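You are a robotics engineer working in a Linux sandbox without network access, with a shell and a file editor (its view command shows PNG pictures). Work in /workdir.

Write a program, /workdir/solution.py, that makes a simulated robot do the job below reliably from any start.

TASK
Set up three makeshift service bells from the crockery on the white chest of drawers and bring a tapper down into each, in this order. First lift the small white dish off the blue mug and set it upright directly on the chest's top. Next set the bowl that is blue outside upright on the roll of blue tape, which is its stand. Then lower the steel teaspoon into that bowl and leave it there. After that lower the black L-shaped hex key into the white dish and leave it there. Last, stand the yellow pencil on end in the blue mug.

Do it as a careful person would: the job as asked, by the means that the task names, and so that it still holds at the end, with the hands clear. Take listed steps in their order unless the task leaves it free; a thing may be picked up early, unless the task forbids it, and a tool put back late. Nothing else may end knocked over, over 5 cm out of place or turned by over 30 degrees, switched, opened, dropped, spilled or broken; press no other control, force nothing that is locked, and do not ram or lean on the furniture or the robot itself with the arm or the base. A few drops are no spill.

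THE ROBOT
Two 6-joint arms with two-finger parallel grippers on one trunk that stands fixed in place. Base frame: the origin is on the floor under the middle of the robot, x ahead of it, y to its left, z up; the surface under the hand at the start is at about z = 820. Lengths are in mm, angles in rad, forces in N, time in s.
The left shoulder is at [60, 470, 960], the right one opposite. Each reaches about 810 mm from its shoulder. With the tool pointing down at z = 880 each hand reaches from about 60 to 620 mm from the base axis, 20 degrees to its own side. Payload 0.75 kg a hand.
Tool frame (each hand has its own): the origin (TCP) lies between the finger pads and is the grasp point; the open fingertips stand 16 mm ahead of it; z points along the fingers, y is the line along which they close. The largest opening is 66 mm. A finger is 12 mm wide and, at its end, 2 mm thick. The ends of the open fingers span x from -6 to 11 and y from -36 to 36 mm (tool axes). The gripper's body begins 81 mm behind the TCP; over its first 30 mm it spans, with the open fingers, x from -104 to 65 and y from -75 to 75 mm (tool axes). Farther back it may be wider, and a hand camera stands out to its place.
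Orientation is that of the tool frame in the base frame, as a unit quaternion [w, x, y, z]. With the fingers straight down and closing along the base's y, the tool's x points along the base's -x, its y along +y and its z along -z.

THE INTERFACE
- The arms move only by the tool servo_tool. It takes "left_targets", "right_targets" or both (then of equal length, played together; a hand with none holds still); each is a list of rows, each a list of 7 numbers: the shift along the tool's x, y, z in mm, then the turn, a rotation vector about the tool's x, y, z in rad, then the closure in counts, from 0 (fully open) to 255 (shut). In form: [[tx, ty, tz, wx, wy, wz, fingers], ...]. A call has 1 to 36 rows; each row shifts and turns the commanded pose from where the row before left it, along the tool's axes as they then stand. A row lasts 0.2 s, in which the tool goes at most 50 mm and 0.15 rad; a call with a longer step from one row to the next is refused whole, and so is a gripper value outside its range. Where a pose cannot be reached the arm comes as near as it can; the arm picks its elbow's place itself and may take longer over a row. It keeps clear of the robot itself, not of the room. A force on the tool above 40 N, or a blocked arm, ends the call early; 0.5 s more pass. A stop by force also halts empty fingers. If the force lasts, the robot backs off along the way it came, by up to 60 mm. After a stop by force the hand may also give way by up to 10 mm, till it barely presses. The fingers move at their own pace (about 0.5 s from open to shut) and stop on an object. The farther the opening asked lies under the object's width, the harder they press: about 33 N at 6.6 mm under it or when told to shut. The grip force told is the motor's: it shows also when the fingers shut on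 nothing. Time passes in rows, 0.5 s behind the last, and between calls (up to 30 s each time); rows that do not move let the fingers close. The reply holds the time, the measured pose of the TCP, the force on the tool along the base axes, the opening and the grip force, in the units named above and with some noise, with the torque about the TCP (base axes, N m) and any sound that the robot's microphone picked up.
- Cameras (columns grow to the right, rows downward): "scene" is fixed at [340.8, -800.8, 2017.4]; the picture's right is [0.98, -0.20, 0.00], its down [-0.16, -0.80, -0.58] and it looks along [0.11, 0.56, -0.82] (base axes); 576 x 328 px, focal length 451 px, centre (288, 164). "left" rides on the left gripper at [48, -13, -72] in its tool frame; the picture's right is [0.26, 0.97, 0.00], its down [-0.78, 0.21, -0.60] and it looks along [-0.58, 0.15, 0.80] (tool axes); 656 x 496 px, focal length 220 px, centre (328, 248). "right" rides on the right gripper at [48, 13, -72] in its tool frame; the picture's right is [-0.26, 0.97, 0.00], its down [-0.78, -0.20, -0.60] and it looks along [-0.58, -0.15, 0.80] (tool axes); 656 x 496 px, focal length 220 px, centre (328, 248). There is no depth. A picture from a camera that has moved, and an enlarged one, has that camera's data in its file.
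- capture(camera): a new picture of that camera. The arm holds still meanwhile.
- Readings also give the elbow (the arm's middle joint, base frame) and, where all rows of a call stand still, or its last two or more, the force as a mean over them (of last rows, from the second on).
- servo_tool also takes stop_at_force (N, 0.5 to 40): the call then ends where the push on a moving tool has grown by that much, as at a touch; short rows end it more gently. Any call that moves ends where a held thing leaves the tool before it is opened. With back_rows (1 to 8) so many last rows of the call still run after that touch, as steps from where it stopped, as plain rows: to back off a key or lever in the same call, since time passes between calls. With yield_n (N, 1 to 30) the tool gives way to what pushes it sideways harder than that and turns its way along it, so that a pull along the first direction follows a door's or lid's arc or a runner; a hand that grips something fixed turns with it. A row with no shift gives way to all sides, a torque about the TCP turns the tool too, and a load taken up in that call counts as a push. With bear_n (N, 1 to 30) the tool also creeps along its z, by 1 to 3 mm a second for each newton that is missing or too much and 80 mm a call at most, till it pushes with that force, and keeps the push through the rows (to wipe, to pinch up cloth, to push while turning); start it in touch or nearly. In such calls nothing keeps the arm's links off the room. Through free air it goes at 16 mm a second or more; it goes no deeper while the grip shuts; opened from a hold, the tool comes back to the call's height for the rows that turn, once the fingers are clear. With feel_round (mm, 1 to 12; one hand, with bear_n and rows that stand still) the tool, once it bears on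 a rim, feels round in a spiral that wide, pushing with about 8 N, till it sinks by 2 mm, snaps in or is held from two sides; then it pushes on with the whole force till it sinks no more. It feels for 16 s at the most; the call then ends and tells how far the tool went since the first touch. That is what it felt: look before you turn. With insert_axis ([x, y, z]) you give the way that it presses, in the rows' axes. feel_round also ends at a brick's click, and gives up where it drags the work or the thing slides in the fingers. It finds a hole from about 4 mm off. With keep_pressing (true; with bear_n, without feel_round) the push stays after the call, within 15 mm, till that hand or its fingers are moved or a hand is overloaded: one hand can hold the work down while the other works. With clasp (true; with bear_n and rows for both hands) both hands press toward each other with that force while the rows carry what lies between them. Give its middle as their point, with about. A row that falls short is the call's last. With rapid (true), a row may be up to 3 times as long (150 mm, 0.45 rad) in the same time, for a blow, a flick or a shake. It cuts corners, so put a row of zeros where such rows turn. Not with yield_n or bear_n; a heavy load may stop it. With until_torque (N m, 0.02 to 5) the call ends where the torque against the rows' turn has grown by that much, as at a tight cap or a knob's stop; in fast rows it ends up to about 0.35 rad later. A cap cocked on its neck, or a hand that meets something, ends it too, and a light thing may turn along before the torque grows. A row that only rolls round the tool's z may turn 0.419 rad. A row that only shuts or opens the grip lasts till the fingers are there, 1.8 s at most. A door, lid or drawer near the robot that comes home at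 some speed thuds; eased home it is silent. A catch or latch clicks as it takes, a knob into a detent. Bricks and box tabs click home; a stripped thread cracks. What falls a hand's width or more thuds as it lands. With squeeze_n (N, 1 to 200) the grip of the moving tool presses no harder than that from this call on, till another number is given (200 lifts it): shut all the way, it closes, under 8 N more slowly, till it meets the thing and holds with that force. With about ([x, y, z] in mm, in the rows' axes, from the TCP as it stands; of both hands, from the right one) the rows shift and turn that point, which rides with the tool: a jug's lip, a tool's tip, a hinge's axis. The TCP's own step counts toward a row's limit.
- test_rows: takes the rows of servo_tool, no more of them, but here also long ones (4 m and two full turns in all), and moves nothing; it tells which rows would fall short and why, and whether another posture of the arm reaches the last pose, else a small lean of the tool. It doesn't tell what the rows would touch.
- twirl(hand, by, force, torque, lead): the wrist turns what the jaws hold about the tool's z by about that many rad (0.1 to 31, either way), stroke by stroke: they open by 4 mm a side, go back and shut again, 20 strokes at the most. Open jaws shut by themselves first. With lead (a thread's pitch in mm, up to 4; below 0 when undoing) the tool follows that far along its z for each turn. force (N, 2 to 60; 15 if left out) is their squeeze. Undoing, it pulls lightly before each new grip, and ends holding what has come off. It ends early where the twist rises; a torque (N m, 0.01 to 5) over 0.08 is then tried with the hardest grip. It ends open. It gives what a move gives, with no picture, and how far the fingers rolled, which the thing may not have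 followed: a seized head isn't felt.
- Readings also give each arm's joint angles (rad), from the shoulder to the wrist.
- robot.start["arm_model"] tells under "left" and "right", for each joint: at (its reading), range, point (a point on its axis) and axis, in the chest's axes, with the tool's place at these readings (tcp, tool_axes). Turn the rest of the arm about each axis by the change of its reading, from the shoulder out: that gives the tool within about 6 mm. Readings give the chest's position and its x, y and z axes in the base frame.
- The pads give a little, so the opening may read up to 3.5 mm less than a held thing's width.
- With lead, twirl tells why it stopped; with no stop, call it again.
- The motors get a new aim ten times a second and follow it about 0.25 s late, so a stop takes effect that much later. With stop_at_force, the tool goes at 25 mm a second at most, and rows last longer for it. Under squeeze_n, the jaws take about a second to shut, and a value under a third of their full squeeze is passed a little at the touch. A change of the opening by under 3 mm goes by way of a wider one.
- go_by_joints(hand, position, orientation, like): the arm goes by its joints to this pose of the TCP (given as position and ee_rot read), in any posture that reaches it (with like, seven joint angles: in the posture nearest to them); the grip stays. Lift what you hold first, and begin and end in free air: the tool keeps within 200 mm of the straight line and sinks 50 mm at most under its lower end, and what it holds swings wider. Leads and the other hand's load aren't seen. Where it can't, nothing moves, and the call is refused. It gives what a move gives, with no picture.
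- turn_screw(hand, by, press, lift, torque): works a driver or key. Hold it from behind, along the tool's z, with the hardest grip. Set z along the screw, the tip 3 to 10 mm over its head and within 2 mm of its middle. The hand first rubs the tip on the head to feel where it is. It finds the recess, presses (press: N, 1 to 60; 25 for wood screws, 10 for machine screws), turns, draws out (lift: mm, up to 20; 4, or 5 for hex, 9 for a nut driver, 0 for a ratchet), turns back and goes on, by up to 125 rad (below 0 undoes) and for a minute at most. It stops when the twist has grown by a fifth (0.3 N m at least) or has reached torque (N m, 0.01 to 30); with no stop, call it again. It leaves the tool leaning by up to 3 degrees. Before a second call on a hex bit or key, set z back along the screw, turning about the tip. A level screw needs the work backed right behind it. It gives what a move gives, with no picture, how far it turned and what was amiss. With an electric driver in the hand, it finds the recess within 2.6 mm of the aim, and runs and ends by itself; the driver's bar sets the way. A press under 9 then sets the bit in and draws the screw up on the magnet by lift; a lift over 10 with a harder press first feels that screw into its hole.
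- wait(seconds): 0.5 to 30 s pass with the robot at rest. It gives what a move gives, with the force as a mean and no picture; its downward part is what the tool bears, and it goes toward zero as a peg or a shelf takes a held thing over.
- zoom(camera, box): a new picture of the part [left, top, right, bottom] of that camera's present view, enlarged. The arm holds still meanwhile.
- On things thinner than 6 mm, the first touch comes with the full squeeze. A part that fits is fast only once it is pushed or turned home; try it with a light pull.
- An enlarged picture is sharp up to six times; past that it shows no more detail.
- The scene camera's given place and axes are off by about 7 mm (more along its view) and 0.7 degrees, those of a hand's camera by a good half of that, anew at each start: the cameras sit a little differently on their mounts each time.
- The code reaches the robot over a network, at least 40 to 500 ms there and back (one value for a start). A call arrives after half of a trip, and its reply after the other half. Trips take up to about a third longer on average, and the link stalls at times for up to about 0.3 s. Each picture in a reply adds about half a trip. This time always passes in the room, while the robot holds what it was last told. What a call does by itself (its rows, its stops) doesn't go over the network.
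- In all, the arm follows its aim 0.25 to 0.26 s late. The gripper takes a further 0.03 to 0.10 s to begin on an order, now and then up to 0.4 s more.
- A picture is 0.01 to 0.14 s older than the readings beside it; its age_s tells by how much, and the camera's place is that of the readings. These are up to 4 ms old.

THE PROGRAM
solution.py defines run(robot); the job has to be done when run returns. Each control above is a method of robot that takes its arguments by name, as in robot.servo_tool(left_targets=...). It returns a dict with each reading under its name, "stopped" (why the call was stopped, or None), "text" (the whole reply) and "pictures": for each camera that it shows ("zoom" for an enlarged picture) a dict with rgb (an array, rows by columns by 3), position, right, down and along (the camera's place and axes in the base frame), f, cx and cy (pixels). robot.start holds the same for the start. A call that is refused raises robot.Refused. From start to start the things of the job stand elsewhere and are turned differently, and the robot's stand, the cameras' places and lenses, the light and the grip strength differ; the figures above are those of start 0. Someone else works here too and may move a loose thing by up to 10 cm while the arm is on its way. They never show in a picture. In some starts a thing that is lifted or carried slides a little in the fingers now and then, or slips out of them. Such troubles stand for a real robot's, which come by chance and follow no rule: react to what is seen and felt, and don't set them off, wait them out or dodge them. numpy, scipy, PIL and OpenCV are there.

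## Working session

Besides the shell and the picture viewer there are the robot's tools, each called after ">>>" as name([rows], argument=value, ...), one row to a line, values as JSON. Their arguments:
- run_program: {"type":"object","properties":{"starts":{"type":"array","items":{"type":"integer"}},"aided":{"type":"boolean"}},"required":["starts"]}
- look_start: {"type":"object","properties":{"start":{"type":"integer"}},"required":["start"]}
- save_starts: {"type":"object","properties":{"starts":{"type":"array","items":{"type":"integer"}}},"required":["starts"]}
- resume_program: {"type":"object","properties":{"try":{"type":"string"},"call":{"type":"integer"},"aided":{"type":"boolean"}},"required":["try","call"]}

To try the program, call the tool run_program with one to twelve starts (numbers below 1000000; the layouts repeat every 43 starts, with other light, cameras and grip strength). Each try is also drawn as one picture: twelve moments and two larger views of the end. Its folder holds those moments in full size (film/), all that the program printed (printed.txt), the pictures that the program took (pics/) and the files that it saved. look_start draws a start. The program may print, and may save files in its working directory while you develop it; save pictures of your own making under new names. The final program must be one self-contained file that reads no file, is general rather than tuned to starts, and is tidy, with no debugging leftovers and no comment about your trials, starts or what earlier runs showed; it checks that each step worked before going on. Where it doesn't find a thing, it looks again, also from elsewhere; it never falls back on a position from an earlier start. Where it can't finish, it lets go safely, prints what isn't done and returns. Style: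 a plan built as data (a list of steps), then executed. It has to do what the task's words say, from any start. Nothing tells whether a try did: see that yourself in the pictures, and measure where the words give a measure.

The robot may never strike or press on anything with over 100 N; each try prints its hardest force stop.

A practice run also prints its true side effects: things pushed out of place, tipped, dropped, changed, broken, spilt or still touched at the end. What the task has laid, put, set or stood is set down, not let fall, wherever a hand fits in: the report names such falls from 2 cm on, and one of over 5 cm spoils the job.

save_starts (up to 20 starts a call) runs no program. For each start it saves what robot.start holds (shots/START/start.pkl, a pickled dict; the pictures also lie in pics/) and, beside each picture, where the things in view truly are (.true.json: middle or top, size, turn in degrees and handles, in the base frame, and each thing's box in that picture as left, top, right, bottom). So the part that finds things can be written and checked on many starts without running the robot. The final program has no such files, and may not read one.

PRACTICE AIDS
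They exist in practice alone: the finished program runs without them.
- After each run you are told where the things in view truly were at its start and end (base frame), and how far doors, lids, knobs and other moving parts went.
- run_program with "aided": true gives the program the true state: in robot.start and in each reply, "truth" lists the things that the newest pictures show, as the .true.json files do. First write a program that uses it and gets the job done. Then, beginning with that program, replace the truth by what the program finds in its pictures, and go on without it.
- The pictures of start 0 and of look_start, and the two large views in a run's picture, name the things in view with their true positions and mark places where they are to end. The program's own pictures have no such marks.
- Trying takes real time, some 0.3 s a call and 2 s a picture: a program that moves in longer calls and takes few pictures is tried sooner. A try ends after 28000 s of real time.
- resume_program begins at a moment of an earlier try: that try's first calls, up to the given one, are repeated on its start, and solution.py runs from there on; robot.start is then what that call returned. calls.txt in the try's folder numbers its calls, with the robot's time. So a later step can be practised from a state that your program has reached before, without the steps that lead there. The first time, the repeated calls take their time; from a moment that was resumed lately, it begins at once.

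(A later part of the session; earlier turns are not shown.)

```bash
cd /workdir && cat parts/p3_vision.py parts/p4_arm.py
```

```text
# ---------------------------------------------------------------- seeing

def ramp(value, low, high):
    return np.clip((value - low) / (high - low), 0, 1)


def sample(image, pixels, outside=0.0):
    """The image at an array of pixel positions."""
    flat = pixels.reshape(-1, 2).astype(np.float32)
    padded = np.zeros((len(flat) // 1024 + 1, 1024, 2), np.float32)
    padded.reshape(-1, 2)[:len(flat)] = flat
    values = cv2.remap(image, padded, None, cv2.INTER_LINEAR, borderValue=outside)
    return values.reshape(-1)[:len(flat)].reshape(pixels.shape[:-1])


def camera_pose(picture):
    pose = shift(picture["position"])
    axes = np.column_stack([picture["right"], picture["down"], picture["along"]])
    pose[:3, :3] = Rotation.from_matrix(axes).as_matrix()
    return pose


class View:
    """A picture with its camera. `open` is 0 where the picture tells nothing, as behind the fingers."""

    def __init__(self, picture, pose, top):
        self.rgb = picture["rgb"]
        self.pose, self.f = pose, picture["f"]
        self.centre = np.array([picture["cx"], picture["cy"]]) - 0.5
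        self.open = np.zeros(self.rgb.shape[:2], np.float32)
        self.open[2:-2, 2:-2] = 1
        image = cv2.GaussianBlur(self.rgb.astype(np.float32), (0, 0), 0.8)
        image /= self.white(top)
        self.red = image[..., 0] - image[..., 1] - abs(image[..., 1] - image[..., 2]) / 2
        self.channels = (image @ np.float32([0.4, 0.45, 0.15]), image[..., 2] - image[..., 0])
        self.colours = {}

    @property
    def eye(self):
        return self.pose[:3, 3]

    def project(self, points):
        local = (points - self.eye) @ self.pose[:3, :3]
        pixels = self.centre + self.f * local[..., :2] / np.maximum(local[..., 2:], 1.0)
        return np.where(local[..., 2:] > 5, np.clip(pixels, -20000, 20000), -20000)

    def white(self, top):
        """The colour of the chest's top in this light."""
        grid = np.array(list(product(np.linspace(-1, 1, 30), np.linspace(-1, 1, 60), [0])))
        pixels = self.project(place(top, grid * [*HALF_TOP, 0]))
        column, row = pixels[sample(self.open, pixels) > 0.5].astype(int).T
        colours = (self.rgb[row, column] if len(row) > 50 else self.rgb[::8, ::8]).reshape(-1, 3).astype(np.float32)
        brightness = colours.sum(1)
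        return np.maximum(np.median(colours[brightness >= 0.75 * np.percentile(brightness, 85)], 0), 20)

    def colour(self, name):
        """How well each pixel fits the name, from 0 to 1."""
        if name not in self.colours:
            light, blue = self.channels
            if name.startswith("not "):
                fit = 1 - self.colour(name[4:])
            elif name == "blue":
                fit = ramp(blue / (light + 0.15), 0.2, 0.4)
            elif name == "yellow":
                fit = ramp(-blue / (light + 0.15), 0.3, 0.5)
            elif name == "pink":
                fit = ramp(self.red / (light + 0.15), 0.04, 0.14)
            elif name == "black":
                fit = ramp(-light, -0.62, -0.42) * ramp(-abs(blue), -0.16, -0.1)
            elif name == "pale":
                fit = ramp(light, 0.45, 0.6) * ramp(-abs(blue), -0.28, -0.18)
            else:
                size = min(int(46 * self.f / max(self.eye[2] - TOP, 60)) | 1, 151)
                ground = cv2.medianBlur(np.clip(light * 150, 1, 255).astype(np.uint8), size) / np.float32(150)
                contrast = cv2.GaussianBlur(abs(light / ground - 1), (0, 0), 1)
                fit = ramp(contrast, 0.04, 0.13) * ramp(-abs(blue), -0.2, -0.12) * ramp(light, 0.15, 0.3)
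            self.colours[name] = fit.astype(np.float32)
        return self.colours[name]

    def cover(self, points, margin=0, mask=None):
        """Blanks the convex outline of the points in the mask, or else in `open`."""
        mask = self.open if mask is None else mask
        ahead = points[(points - self.eye) @ self.pose[:3, 2] > 6]
        if len(ahead) > 2:
            hull = cv2.convexHull(np.rint(self.project(ahead)).astype(np.int32))
            cv2.fillConvexPoly(mask, hull, 0)
            if margin:
                cv2.polylines(mask, [hull], True, 0, 2 * margin)

    def within(self, points):
        """A mask that is open inside the convex outline of the points alone."""
        outside = np.ones_like(self.open)
        self.cover(points, 0, outside)
        return 1 - outside

    def edges(self, shape, pose, mask):
        """The open part of a shape's outline: its rows in the base frame, its pixels and their normals."""
        rows = shape.outline(place(inverse(pose), self.eye)[0])
        rows[:, :3], rows[:, 3:6] = place(pose, rows[:, :3]), rows[:, 3:6] @ pose[:3, :3].T
        pixels = self.project(rows[:, :3])
        seen = sample(mask, pixels) > 0.9
        return rows[seen], pixels[seen], unit(rows[seen, 3:6] @ self.pose[:3, :2]), seen.sum() / max(len(seen), 1)

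    def steps(self, rows, pixels, normals, reach, mask):
        """For each point of an outline, the strength of its kind of edge at each pixel across it."""
        across = pixels[:, None] + np.arange(-reach - 1, reach + 2)[:, None] * normals[:, None]
        aside = normals[:, None, ::-1] * [1, -1]
        light, blue = (sum(sample(channel, across + k * aside) for k in (-1, 0, 1)) / 3 for channel in self.channels)
        profile = np.where(rows[:, 6:7] == LIGHT, light, blue)
        step = (profile[:, 2:] - profile[:, :-2]) / 2
        step = np.where(rows[:, 7:8] == 0, abs(step), step * rows[:, 7:8])
        clear = sample(mask, across) > 0.9
        return np.maximum(step, 0) * (clear[:, 2:] & clear[:, :-2])

    def colour_score(self, shape, pose, offsets, mask):
        """How well the probes fit at the pose, shifted by each offset: that of the worst kind of probe."""
        scores = []
        for name, points in shape.probes(place(inverse(pose), self.eye)[0]):
            pixels = self.project(place(pose, points) + offsets[:, None])
            seen = sample(mask, pixels)
            scores.append(((sample(self.colour(name), pixels) * seen).sum(1) + 0.6) / (seen.sum(1) + 1))
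        return np.min(scores, 0)


@dataclass
class Sighting:
    pose: np.ndarray
    support: float = 0.0        # share of the open outline that lies on edges
    share: float = 0.0          # share of the outline that is open
    colour: float = 0.0
    doubt: np.ndarray = None    # covariance of the pose

    @property
    def quality(self):
        return self.support * min(1.0, self.colour / 0.75) * min(1.0, self.share / 0.25)


def fit(view, shape, pose, doubt, reach, mask=None, seed=0):
    """Moves the shape, as far as the covariance `doubt` lets it, till its outline lies on the picture's edges.

    Within a wide reach (in pixels) poses are drawn at random; a narrow one is settled by least squares.
    """
    mask = view.open if mask is None else mask
    random, prior, expected = np.random.default_rng(seed), np.linalg.inv(doubt), pose
    for reach in [r for r in (reach, reach * 2 // 3, reach // 3) if r > 4] + [4, 3, 2, 2]:
        rows, pixels, normals, share = view.edges(shape, pose, mask)
        if len(rows) < 8:
            return Sighting(expected, doubt=doubt)
        steps = view.steps(rows, pixels, normals, reach, mask)
        local = (rows[:, :3] - view.eye) @ view.pose[:3, :3]
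        pull = np.column_stack([normals, -(normals * local[:, :2]).sum(1) / local[:, 2]])
        pull = view.f / local[:, 2:] * pull @ view.pose[:3, :3].T
        jacobian = np.column_stack([pull, np.cross(rows[:, :3] - pose[:3, 3], pull)])
        off, each, change = difference(pose, expected), np.arange(len(rows)), np.zeros(6)
        if reach > 4:
            scatter = np.linalg.inv(jacobian.T @ jacobian / len(rows) / (reach / 2.5) ** 2 + prior)
            scatter = np.linalg.cholesky(scatter + 1e-12 * np.eye(6))
            strength = np.pad(steps / (steps + 0.03), ((0, 0), (1, 1)))
            for scale in (1, 0.6, 0.35, 0.2, 0.1):
                blurred = cv2.GaussianBlur(strength, (0, 1), max(0.6, reach * scale / 8))
                draws = np.vstack([change, change + scale * random.standard_normal((1500, 6)) @ scatter.T])
                at = np.clip(np.rint(draws @ jacobian.T).astype(int) + reach + 1, 0, 2 * reach + 2)
                strain = ((draws + off) @ prior * (draws + off)).sum(1)
                change = draws[np.argmax(blurred[each, at].sum(1) - 0.15 * strain)]
        else:
            peak = np.clip(steps.argmax(1), 1, 2 * reach - 1)
            before, here, after = (steps[each, peak + k] for k in (-1, 0, 1))
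            found = (here > 0.007) & (here >= before) & (here >= after)
            miss = peak - reach + np.clip((before - after) / np.minimum(2 * (before - 2 * here + after), -1e-6), -1, 1)
            for _ in range(5):
                left = miss - jacobian @ change
                weights = found / (1 + (left / 0.8) ** 2)
                firmness = jacobian.T @ (jacobian * weights[:, None]) + prior
                change = np.linalg.solve(firmness, jacobian.T @ (weights * miss) - prior @ off)
        pose = nudged(pose, change)
    support = (found * ramp(-abs(left), -2.0, -1.0) * ramp(here, 0.004, 0.012)).mean()
    colour = view.colour_score(shape, pose, np.zeros((1, 3)), mask)[0] if shape.probes(view.eye) else 1.0
    return Sighting(pose, support, share, colour, np.linalg.inv(firmness))


def best_of(sightings):
    return max(sightings, key=lambda sighting: sighting.quality, default=Sighting(None))


def best_fit(view, shape, pose, doubt, reach, mask=None):
    return best_of(fit(view, shape, pose, doubt, reach, mask, seed) for seed in range(3))


def likely_poses(view, shape, bases, offsets, mask, count):
    """The best few of all base poses, each shifted by every offset, by their probes and outlines."""
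    middle, found = offsets.mean(0), []
    offsets = offsets - middle
    for base in bases:
        base = shift(middle) @ base
        colour = view.colour_score(shape, base, offsets, mask)
        hopeful, colour = offsets[colour > 0.45], colour[colour > 0.45]
        rows = shape.outline(place(inverse(base), view.eye)[0])[::2]
        points, normals = place(base, rows[:, :3]), rows[:, 3:6] @ base[:3, :3].T
        for start in range(0, len(hopeful), 4000):
            at = points + hopeful[start:start + 4000, None]
            span = np.maximum(np.linalg.norm(at - view.eye, axis=-1, keepdims=True) * 1.3 / view.f, 1.5)
            outer, inner = view.project(at + span * normals), view.project(at - span * normals)
            step = np.zeros(at.shape[:2])
            for number, channel in enumerate(view.channels):
                k = rows[:, 6] == number
                step[:, k] = sample(channel, outer[:, k]) - sample(channel, inner[:, k])
            step = np.maximum(np.where(rows[:, 7] == 0, abs(step), step * rows[:, 7]), 0)
            seen = sample(mask, outer) * sample(mask, inner)
            edge = (step / (step + 0.05) * seen).sum(1) / np.maximum(seen.sum(1), 0.55 * len(rows))
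            score = edge * colour[start:start + 4000]
            found += [(score[i], shift(hopeful[start + i]) @ base) for i in np.argsort(-score)[:40]]
    best = []
    for _, pose in sorted(found, key=lambda entry: -entry[0]):
        if all(apart(pose, other) > 8 or np.abs(pose - other)[:3, :3].max() > 0.25 for other in best):
            best.append(pose)
            if len(best) == count:
                break
    return best


def level_grid(middle, half, step):
    x, y = np.meshgrid(*(np.arange(-h, h + step / 2, step) for h in half))
    return np.column_stack([x.ravel(), y.ravel(), np.zeros(x.size)]) + [middle[0], middle[1], 0]


def search(view, shape, bases, offsets, doubt, mask=None, count=4):
    """The best sighting of the shape at any of the base poses, shifted by any of the offsets."""
    mask = view.open if mask is None else mask
    if isinstance(shape, Slim):
        name, points = shape.probes(view.eye)[0]
        spots = offsets + [0, 0, bases[0][2, 3] + points[:, 2].mean()]
        pixels = view.project(spots)
        offsets = offsets[sample(cv2.dilate(view.colour(name) * mask, np.ones((3, 3))), pixels) > 0.5]
        bases = [base @ shift(-points.mean(0) * [1, 1, 0]) for base in bases]
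    poses = likely_poses(view, shape, bases, offsets, mask, count) if len(offsets) else []
    return best_of(fit(view, shape, pose, doubt, 6, mask) for pose in poses)


def joined(wide, tiles):
    """One large picture from a camera's whole view and enlarged parts of it."""
    f = max(tile["f"] for tile in tiles)
    centre = np.array([wide["cx"], wide["cy"]]) * f / wide["f"]
    size = (2 * centre).astype(int)
    canvas = np.zeros((size[1], size[0], 3), np.uint8)
    for picture in [wide] + tiles:
        scale = f / picture["f"]
        origin = centre - 0.5 - scale * (np.array([picture["cx"], picture["cy"]]) - 0.5)
        warp = np.column_stack([scale * np.eye(2), origin])
        part = cv2.warpAffine(picture["rgb"], warp, size, flags=cv2.INTER_CUBIC, borderMode=cv2.BORDER_REPLICATE)
        inside = cv2.warpAffine(np.ones(picture["rgb"].shape[:2], np.uint8), warp, size, flags=cv2.INTER_NEAREST) > 0
        if picture is not wide:
            gain = canvas[inside].mean(0) / part[inside].mean(0)
            part = np.clip(part * gain.astype(np.float32), 0, 255).astype(np.uint8)
        canvas[inside | (picture is wide)] = part[inside | (picture is wide)]
    return {"rgb": canvas, "f": f, "cx": centre[0], "cy": centre[1]}


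# ---------------------------------------------------------------- the arms

LINKS = (305.9, 300.0, 200.0)           # shoulder to elbow, to wrist, to TCP
FINGERTIP = np.array([4.3, 0.0, 16.0])  # middle of the fingertips in the tool frame
WIDEST = 66.0
STICKING = np.array([0.12, 0.45, 0.35, 0.1, 0.1, 0.2]) * DEG    # least lead of the aim that moves each joint
PLAY = spread(*np.array([0.4, 0.6, 0.6, 2.5, 1.2, 3.0]) * DEG, 4, 4, 3)     # of the joints, and the map's offset


class Setback(Exception):
    """Something went otherwise than planned; the step begins anew with a look at the chest."""


def finger_span(z):
    """A finger's section at the height z in the tool frame: from x, to x, and from y, to y beyond half the gap."""
    back = 15.0 - z
    return -0.5 - 0.34 * back, 9.3 + 0.2 * back, 0.09 * back, 2 + 0.42 * back


def finger_balls(gap):
    balls = []
    for z in (13.5, 8, 0, -11, -25, -42, -62):
        x0, x1, y0, y1 = finger_span(z)
        radius = max(2.0, (y1 - y0) / 2)
        balls += [(x, way * (gap + y0 + y1) / 2, z, radius)
                  for x in np.linspace(x0 + radius, x1 - radius, 3) for way in (1, -1)]
    return np.array(balls)


def body_balls(side):
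    rail = [(0, y, -102, 24) for y in np.linspace(-54, 54, 5)]
    spine = [(x, 0, -105, 27) for x in np.linspace(-80, 40, 6)]
    wrist = [(0, 0, z, 44) for z in (-135, -165, -200)]
    return np.array(rail + spine + wrist + [(54, -13 * side, -86, 24)], float)


def place_balls(pose, balls):
    centres = place(pose, balls[:, :3])
    return np.concatenate([centres, np.broadcast_to(balls[:, 3:], centres.shape[:-1] + (1,))], -1)


class Fingers:
    """The edges of the open fingers that the hand's own camera sees, in the tool frame."""

    def outline(self, eye):
        rows = []
        for way in (1, -1):
            a, b, c, d = np.array([(9.3, 33, 15.5), (-0.45, 32.55, 14.5), (-21.9, 38.2, -48.1),
                                   (18.6, 50.9, -28.7)]) * [1, way, 1]
            rows += [line_edge(eye, p, q, (p + q) / 2 - inside, LIGHT, 1, count)
                     for p, q, inside, count in ((a, b, d, 6), (b, c, d, 16), (a, d, c, 16))]
        return np.vstack(rows)

    def probes(self, eye):
        return []


class Arm:
    """One arm. Its poses are true ones on the map; `play` is what lies between them and the readings."""

    def __init__(self, robot, hand):
        self.robot, self.hand = robot, hand
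        self.side = 1 if hand == "left" else -1
        self.shoulder = np.array([60.0, 470.0 * self.side, 960.0])
        self.body = body_balls(self.side)
        self.home = shift(75, 219 * self.side, 1040) @ turn("z", -1.3 * self.side) @ turn("y", np.pi - 0.1)
        self.play, self.doubt = np.zeros(9), PLAY.copy()
        self.counts = 0
        self.load = None        # the shape in the fingers and its pose in the tool frame
        self.take_reading(robot.start)
        self.aim = self.looked_from = self.angles
        self.mount = inverse(self.chain(self.angles)[-1]) @ camera_pose(robot.start["pictures"][hand])
        self.calibrated = False

    # The linkage

    def chain(self, angles):
        """The frames of the six joints and of the tool."""
        frames = [shift(self.shoulder)]
        for axis, length, angle in zip("zyyzyz", (0, 0, *LINKS[:2], 0, 0), np.moveaxis(angles, -1, 0)):
            frames.append(frames[-1] @ shift(0, 0, length) @ turn(axis, angle))
        return frames[1:] + [frames[-1] @ shift(0, 0, LINKS[2])]

    def wrist(self, pose):
        return pose[..., :3, 3] - LINKS[2] * pose[..., :3, 2] - self.shoulder

    def solve(self, pose):
        """The joint angles for a pose (or several), with the elbow up."""
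        x, y, z = np.moveaxis(self.wrist(pose), -1, 0)
        upper, fore = LINKS[:2]
        elbow = np.arccos(np.clip((x * x + y * y + z * z - upper ** 2 - fore ** 2) / (2 * upper * fore), -1, 1))
        heading = np.arctan2(y, x)
        reach = np.arctan2(np.hypot(x, y), z) - np.arctan2(fore * np.sin(elbow), upper + fore * np.cos(elbow))
        rest = turn("y", -reach - elbow) @ turn("z", -heading) @ pose
        return np.stack([heading, reach, elbow, np.arctan2(rest[..., 1, 2], rest[..., 0, 2]), lean(rest),
                         np.arctan2(rest[..., 2, 1], -rest[..., 2, 0])], -1)

    def strain(self, pose, longest=592):
        """How hard a pose is for the arm: 0 at ease, and without bounds near a limit or a straight wrist."""
        _, reach, elbow, twist, bend, roll = np.moveaxis(self.solve(pose), -1, 0)
        stretch = np.linalg.norm(self.wrist(pose), axis=-1)
        parts = np.array([ramp(stretch, longest - 62, longest), ramp(reach, 1.25, 1.39), ramp(elbow, 2.4, 2.8),
                          ramp(abs(twist), 1.2, 2.5), ramp(-bend, -0.6, -0.22), ramp(bend, 1.95, 2.15),
                          ramp(abs(roll), 2.6, 2.95)])
        return np.where(parts.max(0) < 1, (parts ** 3 + 2 * parts ** 16).sum(0), np.inf)

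    def raised(self, pose, height):
        """The pose lifted, and drawn toward the shoulder where the arm would be too short for it."""
        wrist = self.wrist(pose)
        longest = np.maximum(np.linalg.norm(wrist, axis=-1), 566)
        level = np.sqrt(np.maximum(longest ** 2 - (wrist[..., 2] + height) ** 2, 1))
        excess = np.maximum(1 - level / np.hypot(wrist[..., 0], wrist[..., 1]), 0)
        return shift(-excess * wrist[..., 0], -excess * wrist[..., 1], height) @ pose

    def links(self, pose):
        """Balls along the forearm and the upper arm."""
        frames = self.chain(self.solve(pose))
        return np.concatenate([place_balls(frames[k], np.array([(0, 0, z, 42.0) for z in range(100, 301, 50)]))
                               for k in (1, 2)], -2)

    # Readings

    def take_reading(self, reply):
        w, x, y, z = reply[f"{self.hand}_ee_rot"]
        read = shift(reply[f"{self.hand}_position"])
        read[:3, :3] = Rotation.from_quat([x, y, z, w]).as_matrix()
        self.angles, self.gap = self.solve(read), reply[f"{self.hand}_finger_gap"]

    @property
    def pose(self):
        return shift(self.play[6:]) @ self.chain(self.angles + self.play[:6])[-1]

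    @property
    def held(self):
        return self.pose @ self.load[1]

    def angles_for(self, pose):
        return self.solve(shift(-self.play[6:]) @ pose) - self.play[:6]

    def sensitivity(self):
        """How the tool's pose changes with the play."""
        *joints, tool = self.chain(self.angles + self.play[:6])
        axes = [frame[:3, "xyz".index(axis)] for frame, axis in zip(joints, "zyyzyz")]
        columns = [np.r_[np.cross(axis, tool[:3, 3] - frame[:3, 3]), axis] for frame, axis in zip(joints, axes)]
        return np.column_stack(columns + [np.eye(6, 3)])

    # Moves

    def play_rows(self, rows):
        """Tells whether the rows ran to their end."""
        for start in range(0, len(rows), 36):
            reply = self.robot.servo_tool(**{f"{self.hand}_targets": rows[start:start + 36]})
            self.take_reading(reply)
            if reply["stopped"]:
                note("STOP", reply["stopped"][:90], np.linalg.norm(self.wrist(self.pose)))
                self.aim = self.angles
            if self.load and (self.gap < self.load[0].thickness[0] / 3 or "left the tool" in (reply["stopped"] or "")):
                name, self.load = self.load[0].name, None
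                raise Setback(f"the {name} has slipped from the fingers")
            if reply["stopped"]:
                return False
        return True

    def run_to(self, aim, pace):
        """Takes the aim to these joint angles, at most `pace` mm a row. Tells whether nothing stopped it."""
        line = self.chain(np.linspace(self.aim, aim, 9))[-1]
        steps = np.array([difference(b, a) for a, b in zip(line, line[1:])])
        effort = np.maximum(np.linalg.norm(steps[:, :3], axis=1), 280 * np.linalg.norm(steps[:, 3:], axis=1)) / pace
        line = self.chain(np.linspace(self.aim, aim, int(8 * effort.max()) + 2))[-1]
        rows = [[*difference(inverse(a) @ b, np.eye(4)).tolist(), self.counts] for a, b in zip(line, line[1:])]
        self.aim = aim
        return self.play_rows(rows + [[0] * 6 + [self.counts]])

    def move(self, aim, pace):
        """The joints' friction alone can stop a stretched arm, so a stopped move is taken up again more slowly."""
        if not any(self.run_to(aim, pace * share) for share in (1, 0.5, 0.3)):
            raise Setback(f"the {self.hand} arm is held up")

    def travel(self, poses):
        """A long move. A load's weight is allowed for by as much as the tool now hangs below its aim."""
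        sag = self.chain(self.aim)[-1][2, 3] - self.chain(self.angles)[-1][2, 3]
        for pose in poses:
            goal = self.angles_for(self.raised(pose, np.clip(sag, 0, 25)) if self.load else pose)
            self.move(goal + STICKING * np.sign(goal - self.angles), 20.0 if self.load else 35.0)

    def steer(self, pose):
        """A short move. Each joint's aim leads its goal by as much as the joint has been sticking."""
        goal, lead = self.angles_for(pose), self.aim - self.angles
        way = np.sign(goal - self.angles)
        far = abs(goal - self.angles) > STICKING / 5
        self.move(goal + np.where(far, way * np.maximum(way * lead, STICKING), lead), 12.0)

    def miss(self, pose):
        change = difference(pose, self.pose)
        return np.linalg.norm(change[:3]) + 40 * np.linalg.norm(change[3:])

    def settle(self, pose, within=2.0, tries=5):
        for _ in range(tries):
            if self.miss(pose) > within:
                self.steer(pose)

    def touch_down(self, pose, above, below):
        """Creeps down from above the pose to below it, till something bears the hand. Tells if anything did."""
        heights = np.arange(above, -below - 1, -2.5)
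        goals = self.angles_for(self.raised(pose, heights))
        way = np.sign(goals[-1] - goals[0])
        lead = way * np.maximum(way * (self.aim - self.angles), STICKING)
        reached = []
        for k, goal in enumerate(goals):
            if not self.run_to(goal + lead, 12.0):
                return True
            reached.append(self.pose[2, 3])
            if k > 3 and reached[-4] - reached[-1] < 2.5:
                note("touch", np.array(reached) - pose[2, 3])
                self.run_to(goals[k - 3] + lead, 12.0)
                return True
        note("no touch", np.array(reached) - pose[2, 3])
        return False

    def open(self, gap):
        self.counts = int(np.clip(255 * (1 - gap / WIDEST), 0, 255))
        if abs(self.gap - gap) > 2:
            self.play_rows([[0] * 6 + [self.counts]] * 3)

    def shut(self):
        self.counts = 255
        self.play_rows([[0] * 6 + [255]] * 7)

    # The hand's camera

    def view(self, top):
        picture = self.robot.capture(camera=self.hand)["pictures"][self.hand]
        view = View(picture, self.pose @ self.mount, top)
        if not self.calibrated and self.gap > WIDEST - 2:
            seen = fit(view, Fingers(), self.pose, spread(4, 4, 4, 0.005, 0.005, 0.005), 24)
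            if seen.support > 0.6:
                self.mount, self.calibrated = inverse(seen.pose) @ view.pose, True
                view.pose = self.pose @ self.mount
        for way in (1, -1):
            corners = [(x, way * (self.gap / 2 + y), z) for z in np.linspace(16, -75, 20)
                       for x in finger_span(z)[:2] for y in finger_span(z)[2:]]
            knuckle = [(26, way * (self.gap / 2 + y), z) for y in (8, 30) for z in (-45, -60)]
            view.cover(place(self.pose, corners + knuckle), 4)
        return view

    def locate(self, view, landmarks):
        """Corrects the play, and with it the view's pose, by where the landmarks' edges lie in the view."""
        self.doubt += PLAY * min(0.5, 0.01 + 0.25 * np.sum((self.angles - self.looked_from) ** 2))
        self.looked_from = self.angles
        jacobian, pivot = self.sensitivity(), shift(self.pose[:3, 3])
        doubt = jacobian @ self.doubt @ jacobian.T
        reach = int(np.clip(700 * np.sqrt(np.trace(doubt[3:, 3:])), 9, 36))
        seen = best_fit(view, Edges(landmarks, pivot), pivot, doubt, reach)
        if seen.support > 0.45:
            gain = self.doubt @ jacobian.T @ np.linalg.inv(doubt)
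            self.play -= gain @ difference(seen.pose, pivot)
            self.doubt -= gain @ (doubt - seen.doubt) @ gain.T
            view.pose = self.pose @ self.mount
        note("locate", "%.2f" % seen.support, self.play[:6] / DEG, self.play[6:])
```

```bash
cd /workdir && cat parts/p5_map.py parts/p6_plan.py parts/p8_steps.py
```

```text
# ---------------------------------------------------------------- the map

class Table:
    """The chest's top and the pose of each thing on it."""

    def __init__(self, top, things=()):
        self.top, self.things = top, dict(things)

    def changed(self, shape, pose):
        return Table(self.top, {**self.things, shape: pose})

    def margin(self, points):
        """How far points lie inside the edge of the top."""
        return (HALF_TOP - abs(place(inverse(self.top), points)[..., :2])).min(-1)

    def clearance(self, balls, without=(), floor=True):
        """The least gap, up to 40 mm, that each set of balls leaves to the things, the top and the walls."""
        centres, radii = balls[..., :3], balls[..., 3]
        gaps = np.minimum((self.top[:2, 3] + HALF_TOP + 10 - centres[..., :2]).min(-1) - radii, 40.0)
        if floor:
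            gaps = np.minimum(gaps, centres[..., 2] - TOP - radii)
        for shape, pose in self.things.items():
            if shape not in without:
                local = place(inverse(pose), centres)
                near = (np.hypot(local[..., 0], local[..., 1]) - radii < shape.radius + 40) & \
                       (local[..., 2] - radii < shape.height + 40)
                gaps[near] = np.minimum(gaps[near], shape.distance(local[near]) - radii[near])
        return gaps.min(-1)

    def overlap(self, shape, other):
        """Whether the map has two things in the same place."""
        if shape not in self.things or other not in self.things:
            return False
        return other.distance(place(inverse(self.things[other]) @ self.things[shape], shape.balls[:, :3])).min() < -3

    def rests_on(self, shape, support):
        """Whether the shape lies on or in the support; crockery has to be upright for that."""
        pose = self.things.get(shape)
        if pose is None or isinstance(shape, Round) and lean(pose) > 5 * DEG:
            return False
        if support is CHEST:
            return pose[2, 3] < TOP + 6
        at = self.things.get(support)
        return at is not None and pose[2, 3] > at[2, 3] + 10 and apart(pose, at) < (12 if shape is BOWL else 60)

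    def bare(self, view, shape):
        """Where the view is open and shows no other round thing; for the spoon, also nothing beyond the top."""
        mask = view.open.copy()
        for other, pose in self.things.items():
            if other is not shape and isinstance(other, Round):
                view.cover(place(pose, other.hull), 3, mask)
        if shape is SPOON:
            mask *= view.within(place(self.top, level_grid((0, 0), HALF_TOP - 3, 6)))
        return mask

    def mask(self, view, shape, pose):
        """Where the view is open and no other thing stands before the shape."""
        if not isinstance(shape, Round) and pose[2, 3] < TOP + 10:
            return self.bare(view, shape)
        mask, eye = view.open.copy(), shift(view.eye)
        for other, at in self.things.items():
            if other is not shape and isinstance(other, Round):
                hull, stacked = place(at, other.hull), apart(at, pose) < other.radius
                if at[2, 3] > pose[2, 3] if stacked else apart(at, eye) < apart(pose, eye):
                    view.cover(hull, 3, mask)
                elif stacked and isinstance(shape, Slim):
                    wall = hull[(hull - at[:3, 3]) @ ((view.eye - at[:3, 3]) * [1, 1, 0]) > 0]
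                    mask *= np.maximum(1 - view.within(wall), view.within(hull[-24:]))
        return mask

    def landmarks(self, view):
        return np.vstack([view.edges(shape, pose, self.mask(view, shape, pose))[0]
                          for shape, pose in {CHEST: self.top, **self.things}.items()
                          if shape is CHEST or doubt_about(pose) is LYING])


# ---------------------------------------------------------------- planning

def lying(shape, pose):
    """The frame in which the shape's grasps are given; a slim thing's has z up, whichever face is up."""
    return pose if isinstance(shape, Round) else shift(pose[:3, 3]) @ turn("z", np.arctan2(pose[1, 0], pose[0, 0]))


SKEW=[0.3]
def grasps(shape):
    """Tool poses that grip the shape, and what speaks against each."""
    if isinstance(shape, Round):
        rows = [(heading, side, *grip) for heading, side, grip in product(range(0, 360, 15), (1, -1), shape.grips)]
        heading, side, radius, height, flare, tilt = np.array(rows).T
        skew = SKEW[0] * side * (shape.height - height) * np.tan(tilt * DEG) / shape.radius
        wall = turn("z", heading * DEG) @ shift(radius, 0, height) @ turn("z", skew) @ turn("y", flare * DEG)
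        poses = wall @ turn("z", side * np.pi / 2) @ turn("y", np.pi + tilt * DEG)
        return poses @ shift(-FINGERTIP), (tilt / 45) ** 2
    along, side, tilt = np.array(list(product(shape.holds, (0, np.pi), shape.tilts))).T
    poses = shift(along, 0, 5 * abs(np.sin(tilt * DEG))) @ turn("z", side) @ turn("y", np.pi + tilt * DEG)
    return poses @ shift(-FINGERTIP), (tilt / 45) ** 2


def crowding(gap):
    return np.where(gap > 3, ((30 - np.minimum(gap, 30)) / 20) ** 3, np.inf)


def hand_gap(table, arm, poses, opening, gripped=()):
    """The least gap that the arm leaves at each pose; the fingers may touch the top and what is gripped."""
    body = np.concatenate([place_balls(poses, arm.body), arm.links(poses)], -2)
    fingers = place_balls(poses, finger_balls(opening))
    return np.minimum(table.clearance(body, gripped[:1]) - 3, table.clearance(fingers, gripped, floor=not gripped) + 6)


def pick_costs(table, arm, shape, poses):
    costs = arm.strain(poses, shape.reach) + arm.strain(arm.raised(poses, 60)) / 4
    able = np.isfinite(costs)
    gaps = [hand_gap(table, arm, arm.raised(poses[able], h), shape.opening, (shape,)) for h in (0, 40)]
    costs[able] += crowding(np.min(gaps, 0))
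    return costs


def best_release(table, arm, shape, holds, hold_costs, goal, slack=0):
    """The cheapest pair of a hold (the shape's pose in the tool frame) and one of the goal's poses."""
    poses = goal.poses[:, None] @ inverse(holds)
    costs = hold_costs + goal.costs[:, None] + arm.strain(poses, shape.reach + slack)
    costs += arm.strain(arm.raised(poses, goal.approach)) / 4 + ramp(np.pi - lean(poses), 45 * DEG, 95 * DEG)
    costs[poses[..., 2, 3] < goal.lowest] = np.inf
    order, best = np.argsort(costs, axis=None), (np.inf, None, None)
    for batch in np.split(order, np.arange(100, len(order), 100)):
        batch = batch[costs.flat[batch] < best[0]]
        if not len(batch):
            break
        at = poses.reshape(-1, 4, 4)[batch]
        gaps = [hand_gap(table, arm, arm.raised(at, h), shape.opening, (shape,)) for h in (0, 40)]
        totals = costs.flat[batch] + crowding(np.min(gaps, 0))
        if totals.min() < best[0]:
            best = (totals.min(), *np.unravel_index(batch[totals.argmin()], costs.shape))
    return best


@dataclass
class Goal:
    poses: np.ndarray       # where the thing may be let go
    costs: np.ndarray
    approach: float = 30.0  # height from which it is lowered
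    lowest: float = TOP     # of the TCP


@dataclass
class Move:
    cost: float
    arm: Arm = None
    grasp: np.ndarray = None    # the tool's pose
    end: np.ndarray = None      # the thing's pose
    spot: np.ndarray = None     # the place on the top, if it is set down there


HEADINGS = turn("z", np.arange(24) * 15 * DEG)


def on_top(table, shape, spot):
    """The poses in which the shape lies free on the top at the spot."""
    poses = shift(spot) @ HEADINGS
    balls = place_balls(poses, shape.balls)
    room = table.clearance(balls, (shape,), floor=False)
    margin = table.margin(balls[..., :3]).min(1)
    return Goal(poses, crowding(room - 4) + crowding(margin + 5) / 2)


def pitched(rows):
    """Poses of a thing in the frame of its support, good at any heading, from rows of (pitch in degrees, x, y, z)."""
    pitch, x, y, z = np.array(list(rows), float).T
    return shift(x, y, z) @ turn("y", pitch * DEG)


def into(table, step):
    """The poses in which a step's thing rests on or in its support."""
    poses = shift(table.things[step.support][:3, 3]) @ HEADINGS[:, None] @ pitched(step.seats)
    return Goal(poses.reshape(-1, 4, 4), np.tile(list(step.seats.values()), len(HEADINGS)), step.approach,
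                table.things[step.support][2, 3] + step.lowest)


def picks(table, arm, shape):
    """The grasps that the arm can make, as tool poses, and their costs."""
    poses, costs = grasps(shape)
    poses = lying(shape, table.things[shape]) @ poses
    costs = costs + pick_costs(table, arm, shape, poses)
    return poses[np.isfinite(costs)], costs[np.isfinite(costs)]


def direct_move(table, arms, shape, goal, options=None):
    best = Move(np.inf)
    for arm in arms:
        poses, costs = options[arm] if options else picks(table, arm, shape)
        if len(poses) and costs.min() < best.cost:
            holds = inverse(poses) @ lying(shape, table.things[shape])
            cost, end, grasp = best_release(table, arm, shape, holds, costs, goal)
            if cost < best.cost:
                best = Move(cost, arm, poses[grasp], goal.poses[end])
    return best


def free_spots(table, shape, arms, needs):
    """Places on the top with room for the shape, roomy ones first and those in reach of the arms, as each is needed."""
    radius = shape.radius if isinstance(shape, Round) else 20
    spots = level_grid(table.top[:3, 3], HALF_TOP, 10) + TOP * UP
    spots = spots[table.margin(spots) > radius + 3]
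    columns = spots[:, None] + np.array([3, 20, 45, 65])[:, None] * UP
    room = np.min([other.distance(place(inverse(pose), columns)).min(1) - radius
                   for other, pose in table.things.items() if other is not shape], 0)
    costs = crowding(room - 4) + ramp(-room, -70, -30) / 2 + ramp(-table.margin(spots), -shape.radius - 25, -radius)
    for arm, need in zip(arms, needs):
        costs += 4 * need * np.maximum((apart(shift(spots), shift(arm.shoulder)) - 540) / 260, 0) ** 2
    while np.isfinite(costs.min()):
        spot = spots[costs.argmin()]
        costs[abs(spots - spot).max(1) < 35] = np.inf
        yield spot


def moves_to_top(table, arms, shape, sharing):
    """Moves that set the shape on the top. With `sharing` at 1, both arms should reach it there alike."""
    options = {arm: picks(table, arm, shape) for arm in arms}
    least = [options[arm][1].min(initial=np.inf) for arm in arms]
    if np.isfinite(min(least)):
        for spot in islice(free_spots(table, shape, arms, [1 if cost == min(least) else sharing for cost in least]), 30):
            move = direct_move(table, arms, shape, on_top(table, shape, spot), options)
            if move.arm:
                move.spot = spot
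                yield move


RELAY = 1.5     # the cost of setting a thing down in between


def next_move(table, arms, step):
    """The move that does the step, or the first of two where the thing has to change hands or be gripped anew."""
    goal = into(table, step)
    best = direct_move(table, arms, step.thing, goal)
    if best.cost > RELAY:
        for count, first in enumerate(moves_to_top(table, arms, step.thing, 1)):
            if first.cost + RELAY < best.cost:
                first.cost += RELAY + direct_move(table.changed(step.thing, first.end), arms, step.thing, goal).cost
                best = min(best, first, key=lambda move: move.cost)
            if best.cost < RELAY + count / 2:
                break
    return best


def with_later_steps(table, arms, move, step, later):
    """The cost of a move and of the later steps as they would follow it."""
    table, cost = table.changed(step.thing, move.end), move.cost
    for step in later:
        if step.thing in table.things and step.support in table.things:
            cost += min(next_move(table, arms, step).cost, 30)
            table = table.changed(step.thing, into(table, step).poses[0])
    return cost


def choose_move(table, arms, step, later):
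    if step.support is not CHEST:
        return next_move(table, arms, step)
    moves = islice(moves_to_top(table, arms, step.thing, 0.25), 10)
    return min(moves, key=lambda move: with_later_steps(table, arms, move, step, later), default=Move(np.inf))


def path_gap(table, arm, poses):
    """The least gap that the arm and its load leave on the way through the poses."""
    angles = arm.solve(np.array(poses))
    way = arm.chain(np.vstack([np.linspace(a, b, int(abs(b - a).max() / 0.04) + 2)
                               for a, b in zip(angles, angles[1:])]))[-1]
    if arm.load is None:
        return hand_gap(table, arm, way, arm.gap).min()
    shape, hold = arm.load
    return min(hand_gap(table, arm, way, arm.gap, (shape,)).min(),
               table.clearance(place_balls(way @ hold, shape.balls), (shape,)).min())


def route(table, arm, end):
    """Poses that lead to the end over the things, and no higher than that takes."""
    start = arm.pose
    ends_gap = min(path_gap(table, arm, [pose, pose]) for pose in (start, end))
    routes = []
    for height in np.arange(min(start[2, 3], end[2, 3]), TOP + 400, 20):
        poses = [arm.raised(pose, height - pose[2, 3]) for pose in (start, end) if height > pose[2, 3]] + [end]
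        routes.append((min(path_gap(table, arm, [start] + poses), 28, ends_gap - 3), -height, poses))
        if routes[-1][0] == min(28, ends_gap - 3):
            break
    return max(routes, key=lambda entry: entry[:2])[2]




# ---------------------------------------------------------------- the plan

@dataclass
class Step:
    words: str
    thing: object
    support: object
    seats: dict = None      # where the thing may be let go (see `pitched`), each with what speaks against it
    approach: float = 30.0  # height above the seat from which it is lowered
    lowest: float = 0.0     # least height of the TCP over the support's foot


PLAN = [
    Step("set the white dish upright on the chest's top", DISH, CHEST),
    Step("set the blue bowl upright on the roll of tape", BOWL, TAPE, {(0, 0, 0, 17): 0}, approach=35),
    Step("lower the teaspoon into the bowl", SPOON, BOWL,
         {(22, -16, 0, 45): 0.3, (30, -24, 0, 42): 0, (38, -28, 0, 47): 0.1, (45, -28, 0, 54): 0.4}, approach=75),
    Step("lower the hex key into the dish", KEY, DISH,
         {(15, -15, -15, 16.5): 0, (20, -18, -15, 19.5): 0.1, (26, -18, -15, 24): 0.5}, approach=45),
    Step("stand the pencil on end in the mug", PENCIL, MUG,
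         {(90, 0, 0, 92): 0, (81, -6, 0, 91): 0.05, (72, -13, 0, 88): 0.4,
          (270, 0, 0, 92): 0, (261, -6, 0, 91): 0.05, (252, -13, 0, 88): 0.4}, approach=115, lowest=112),
]
```

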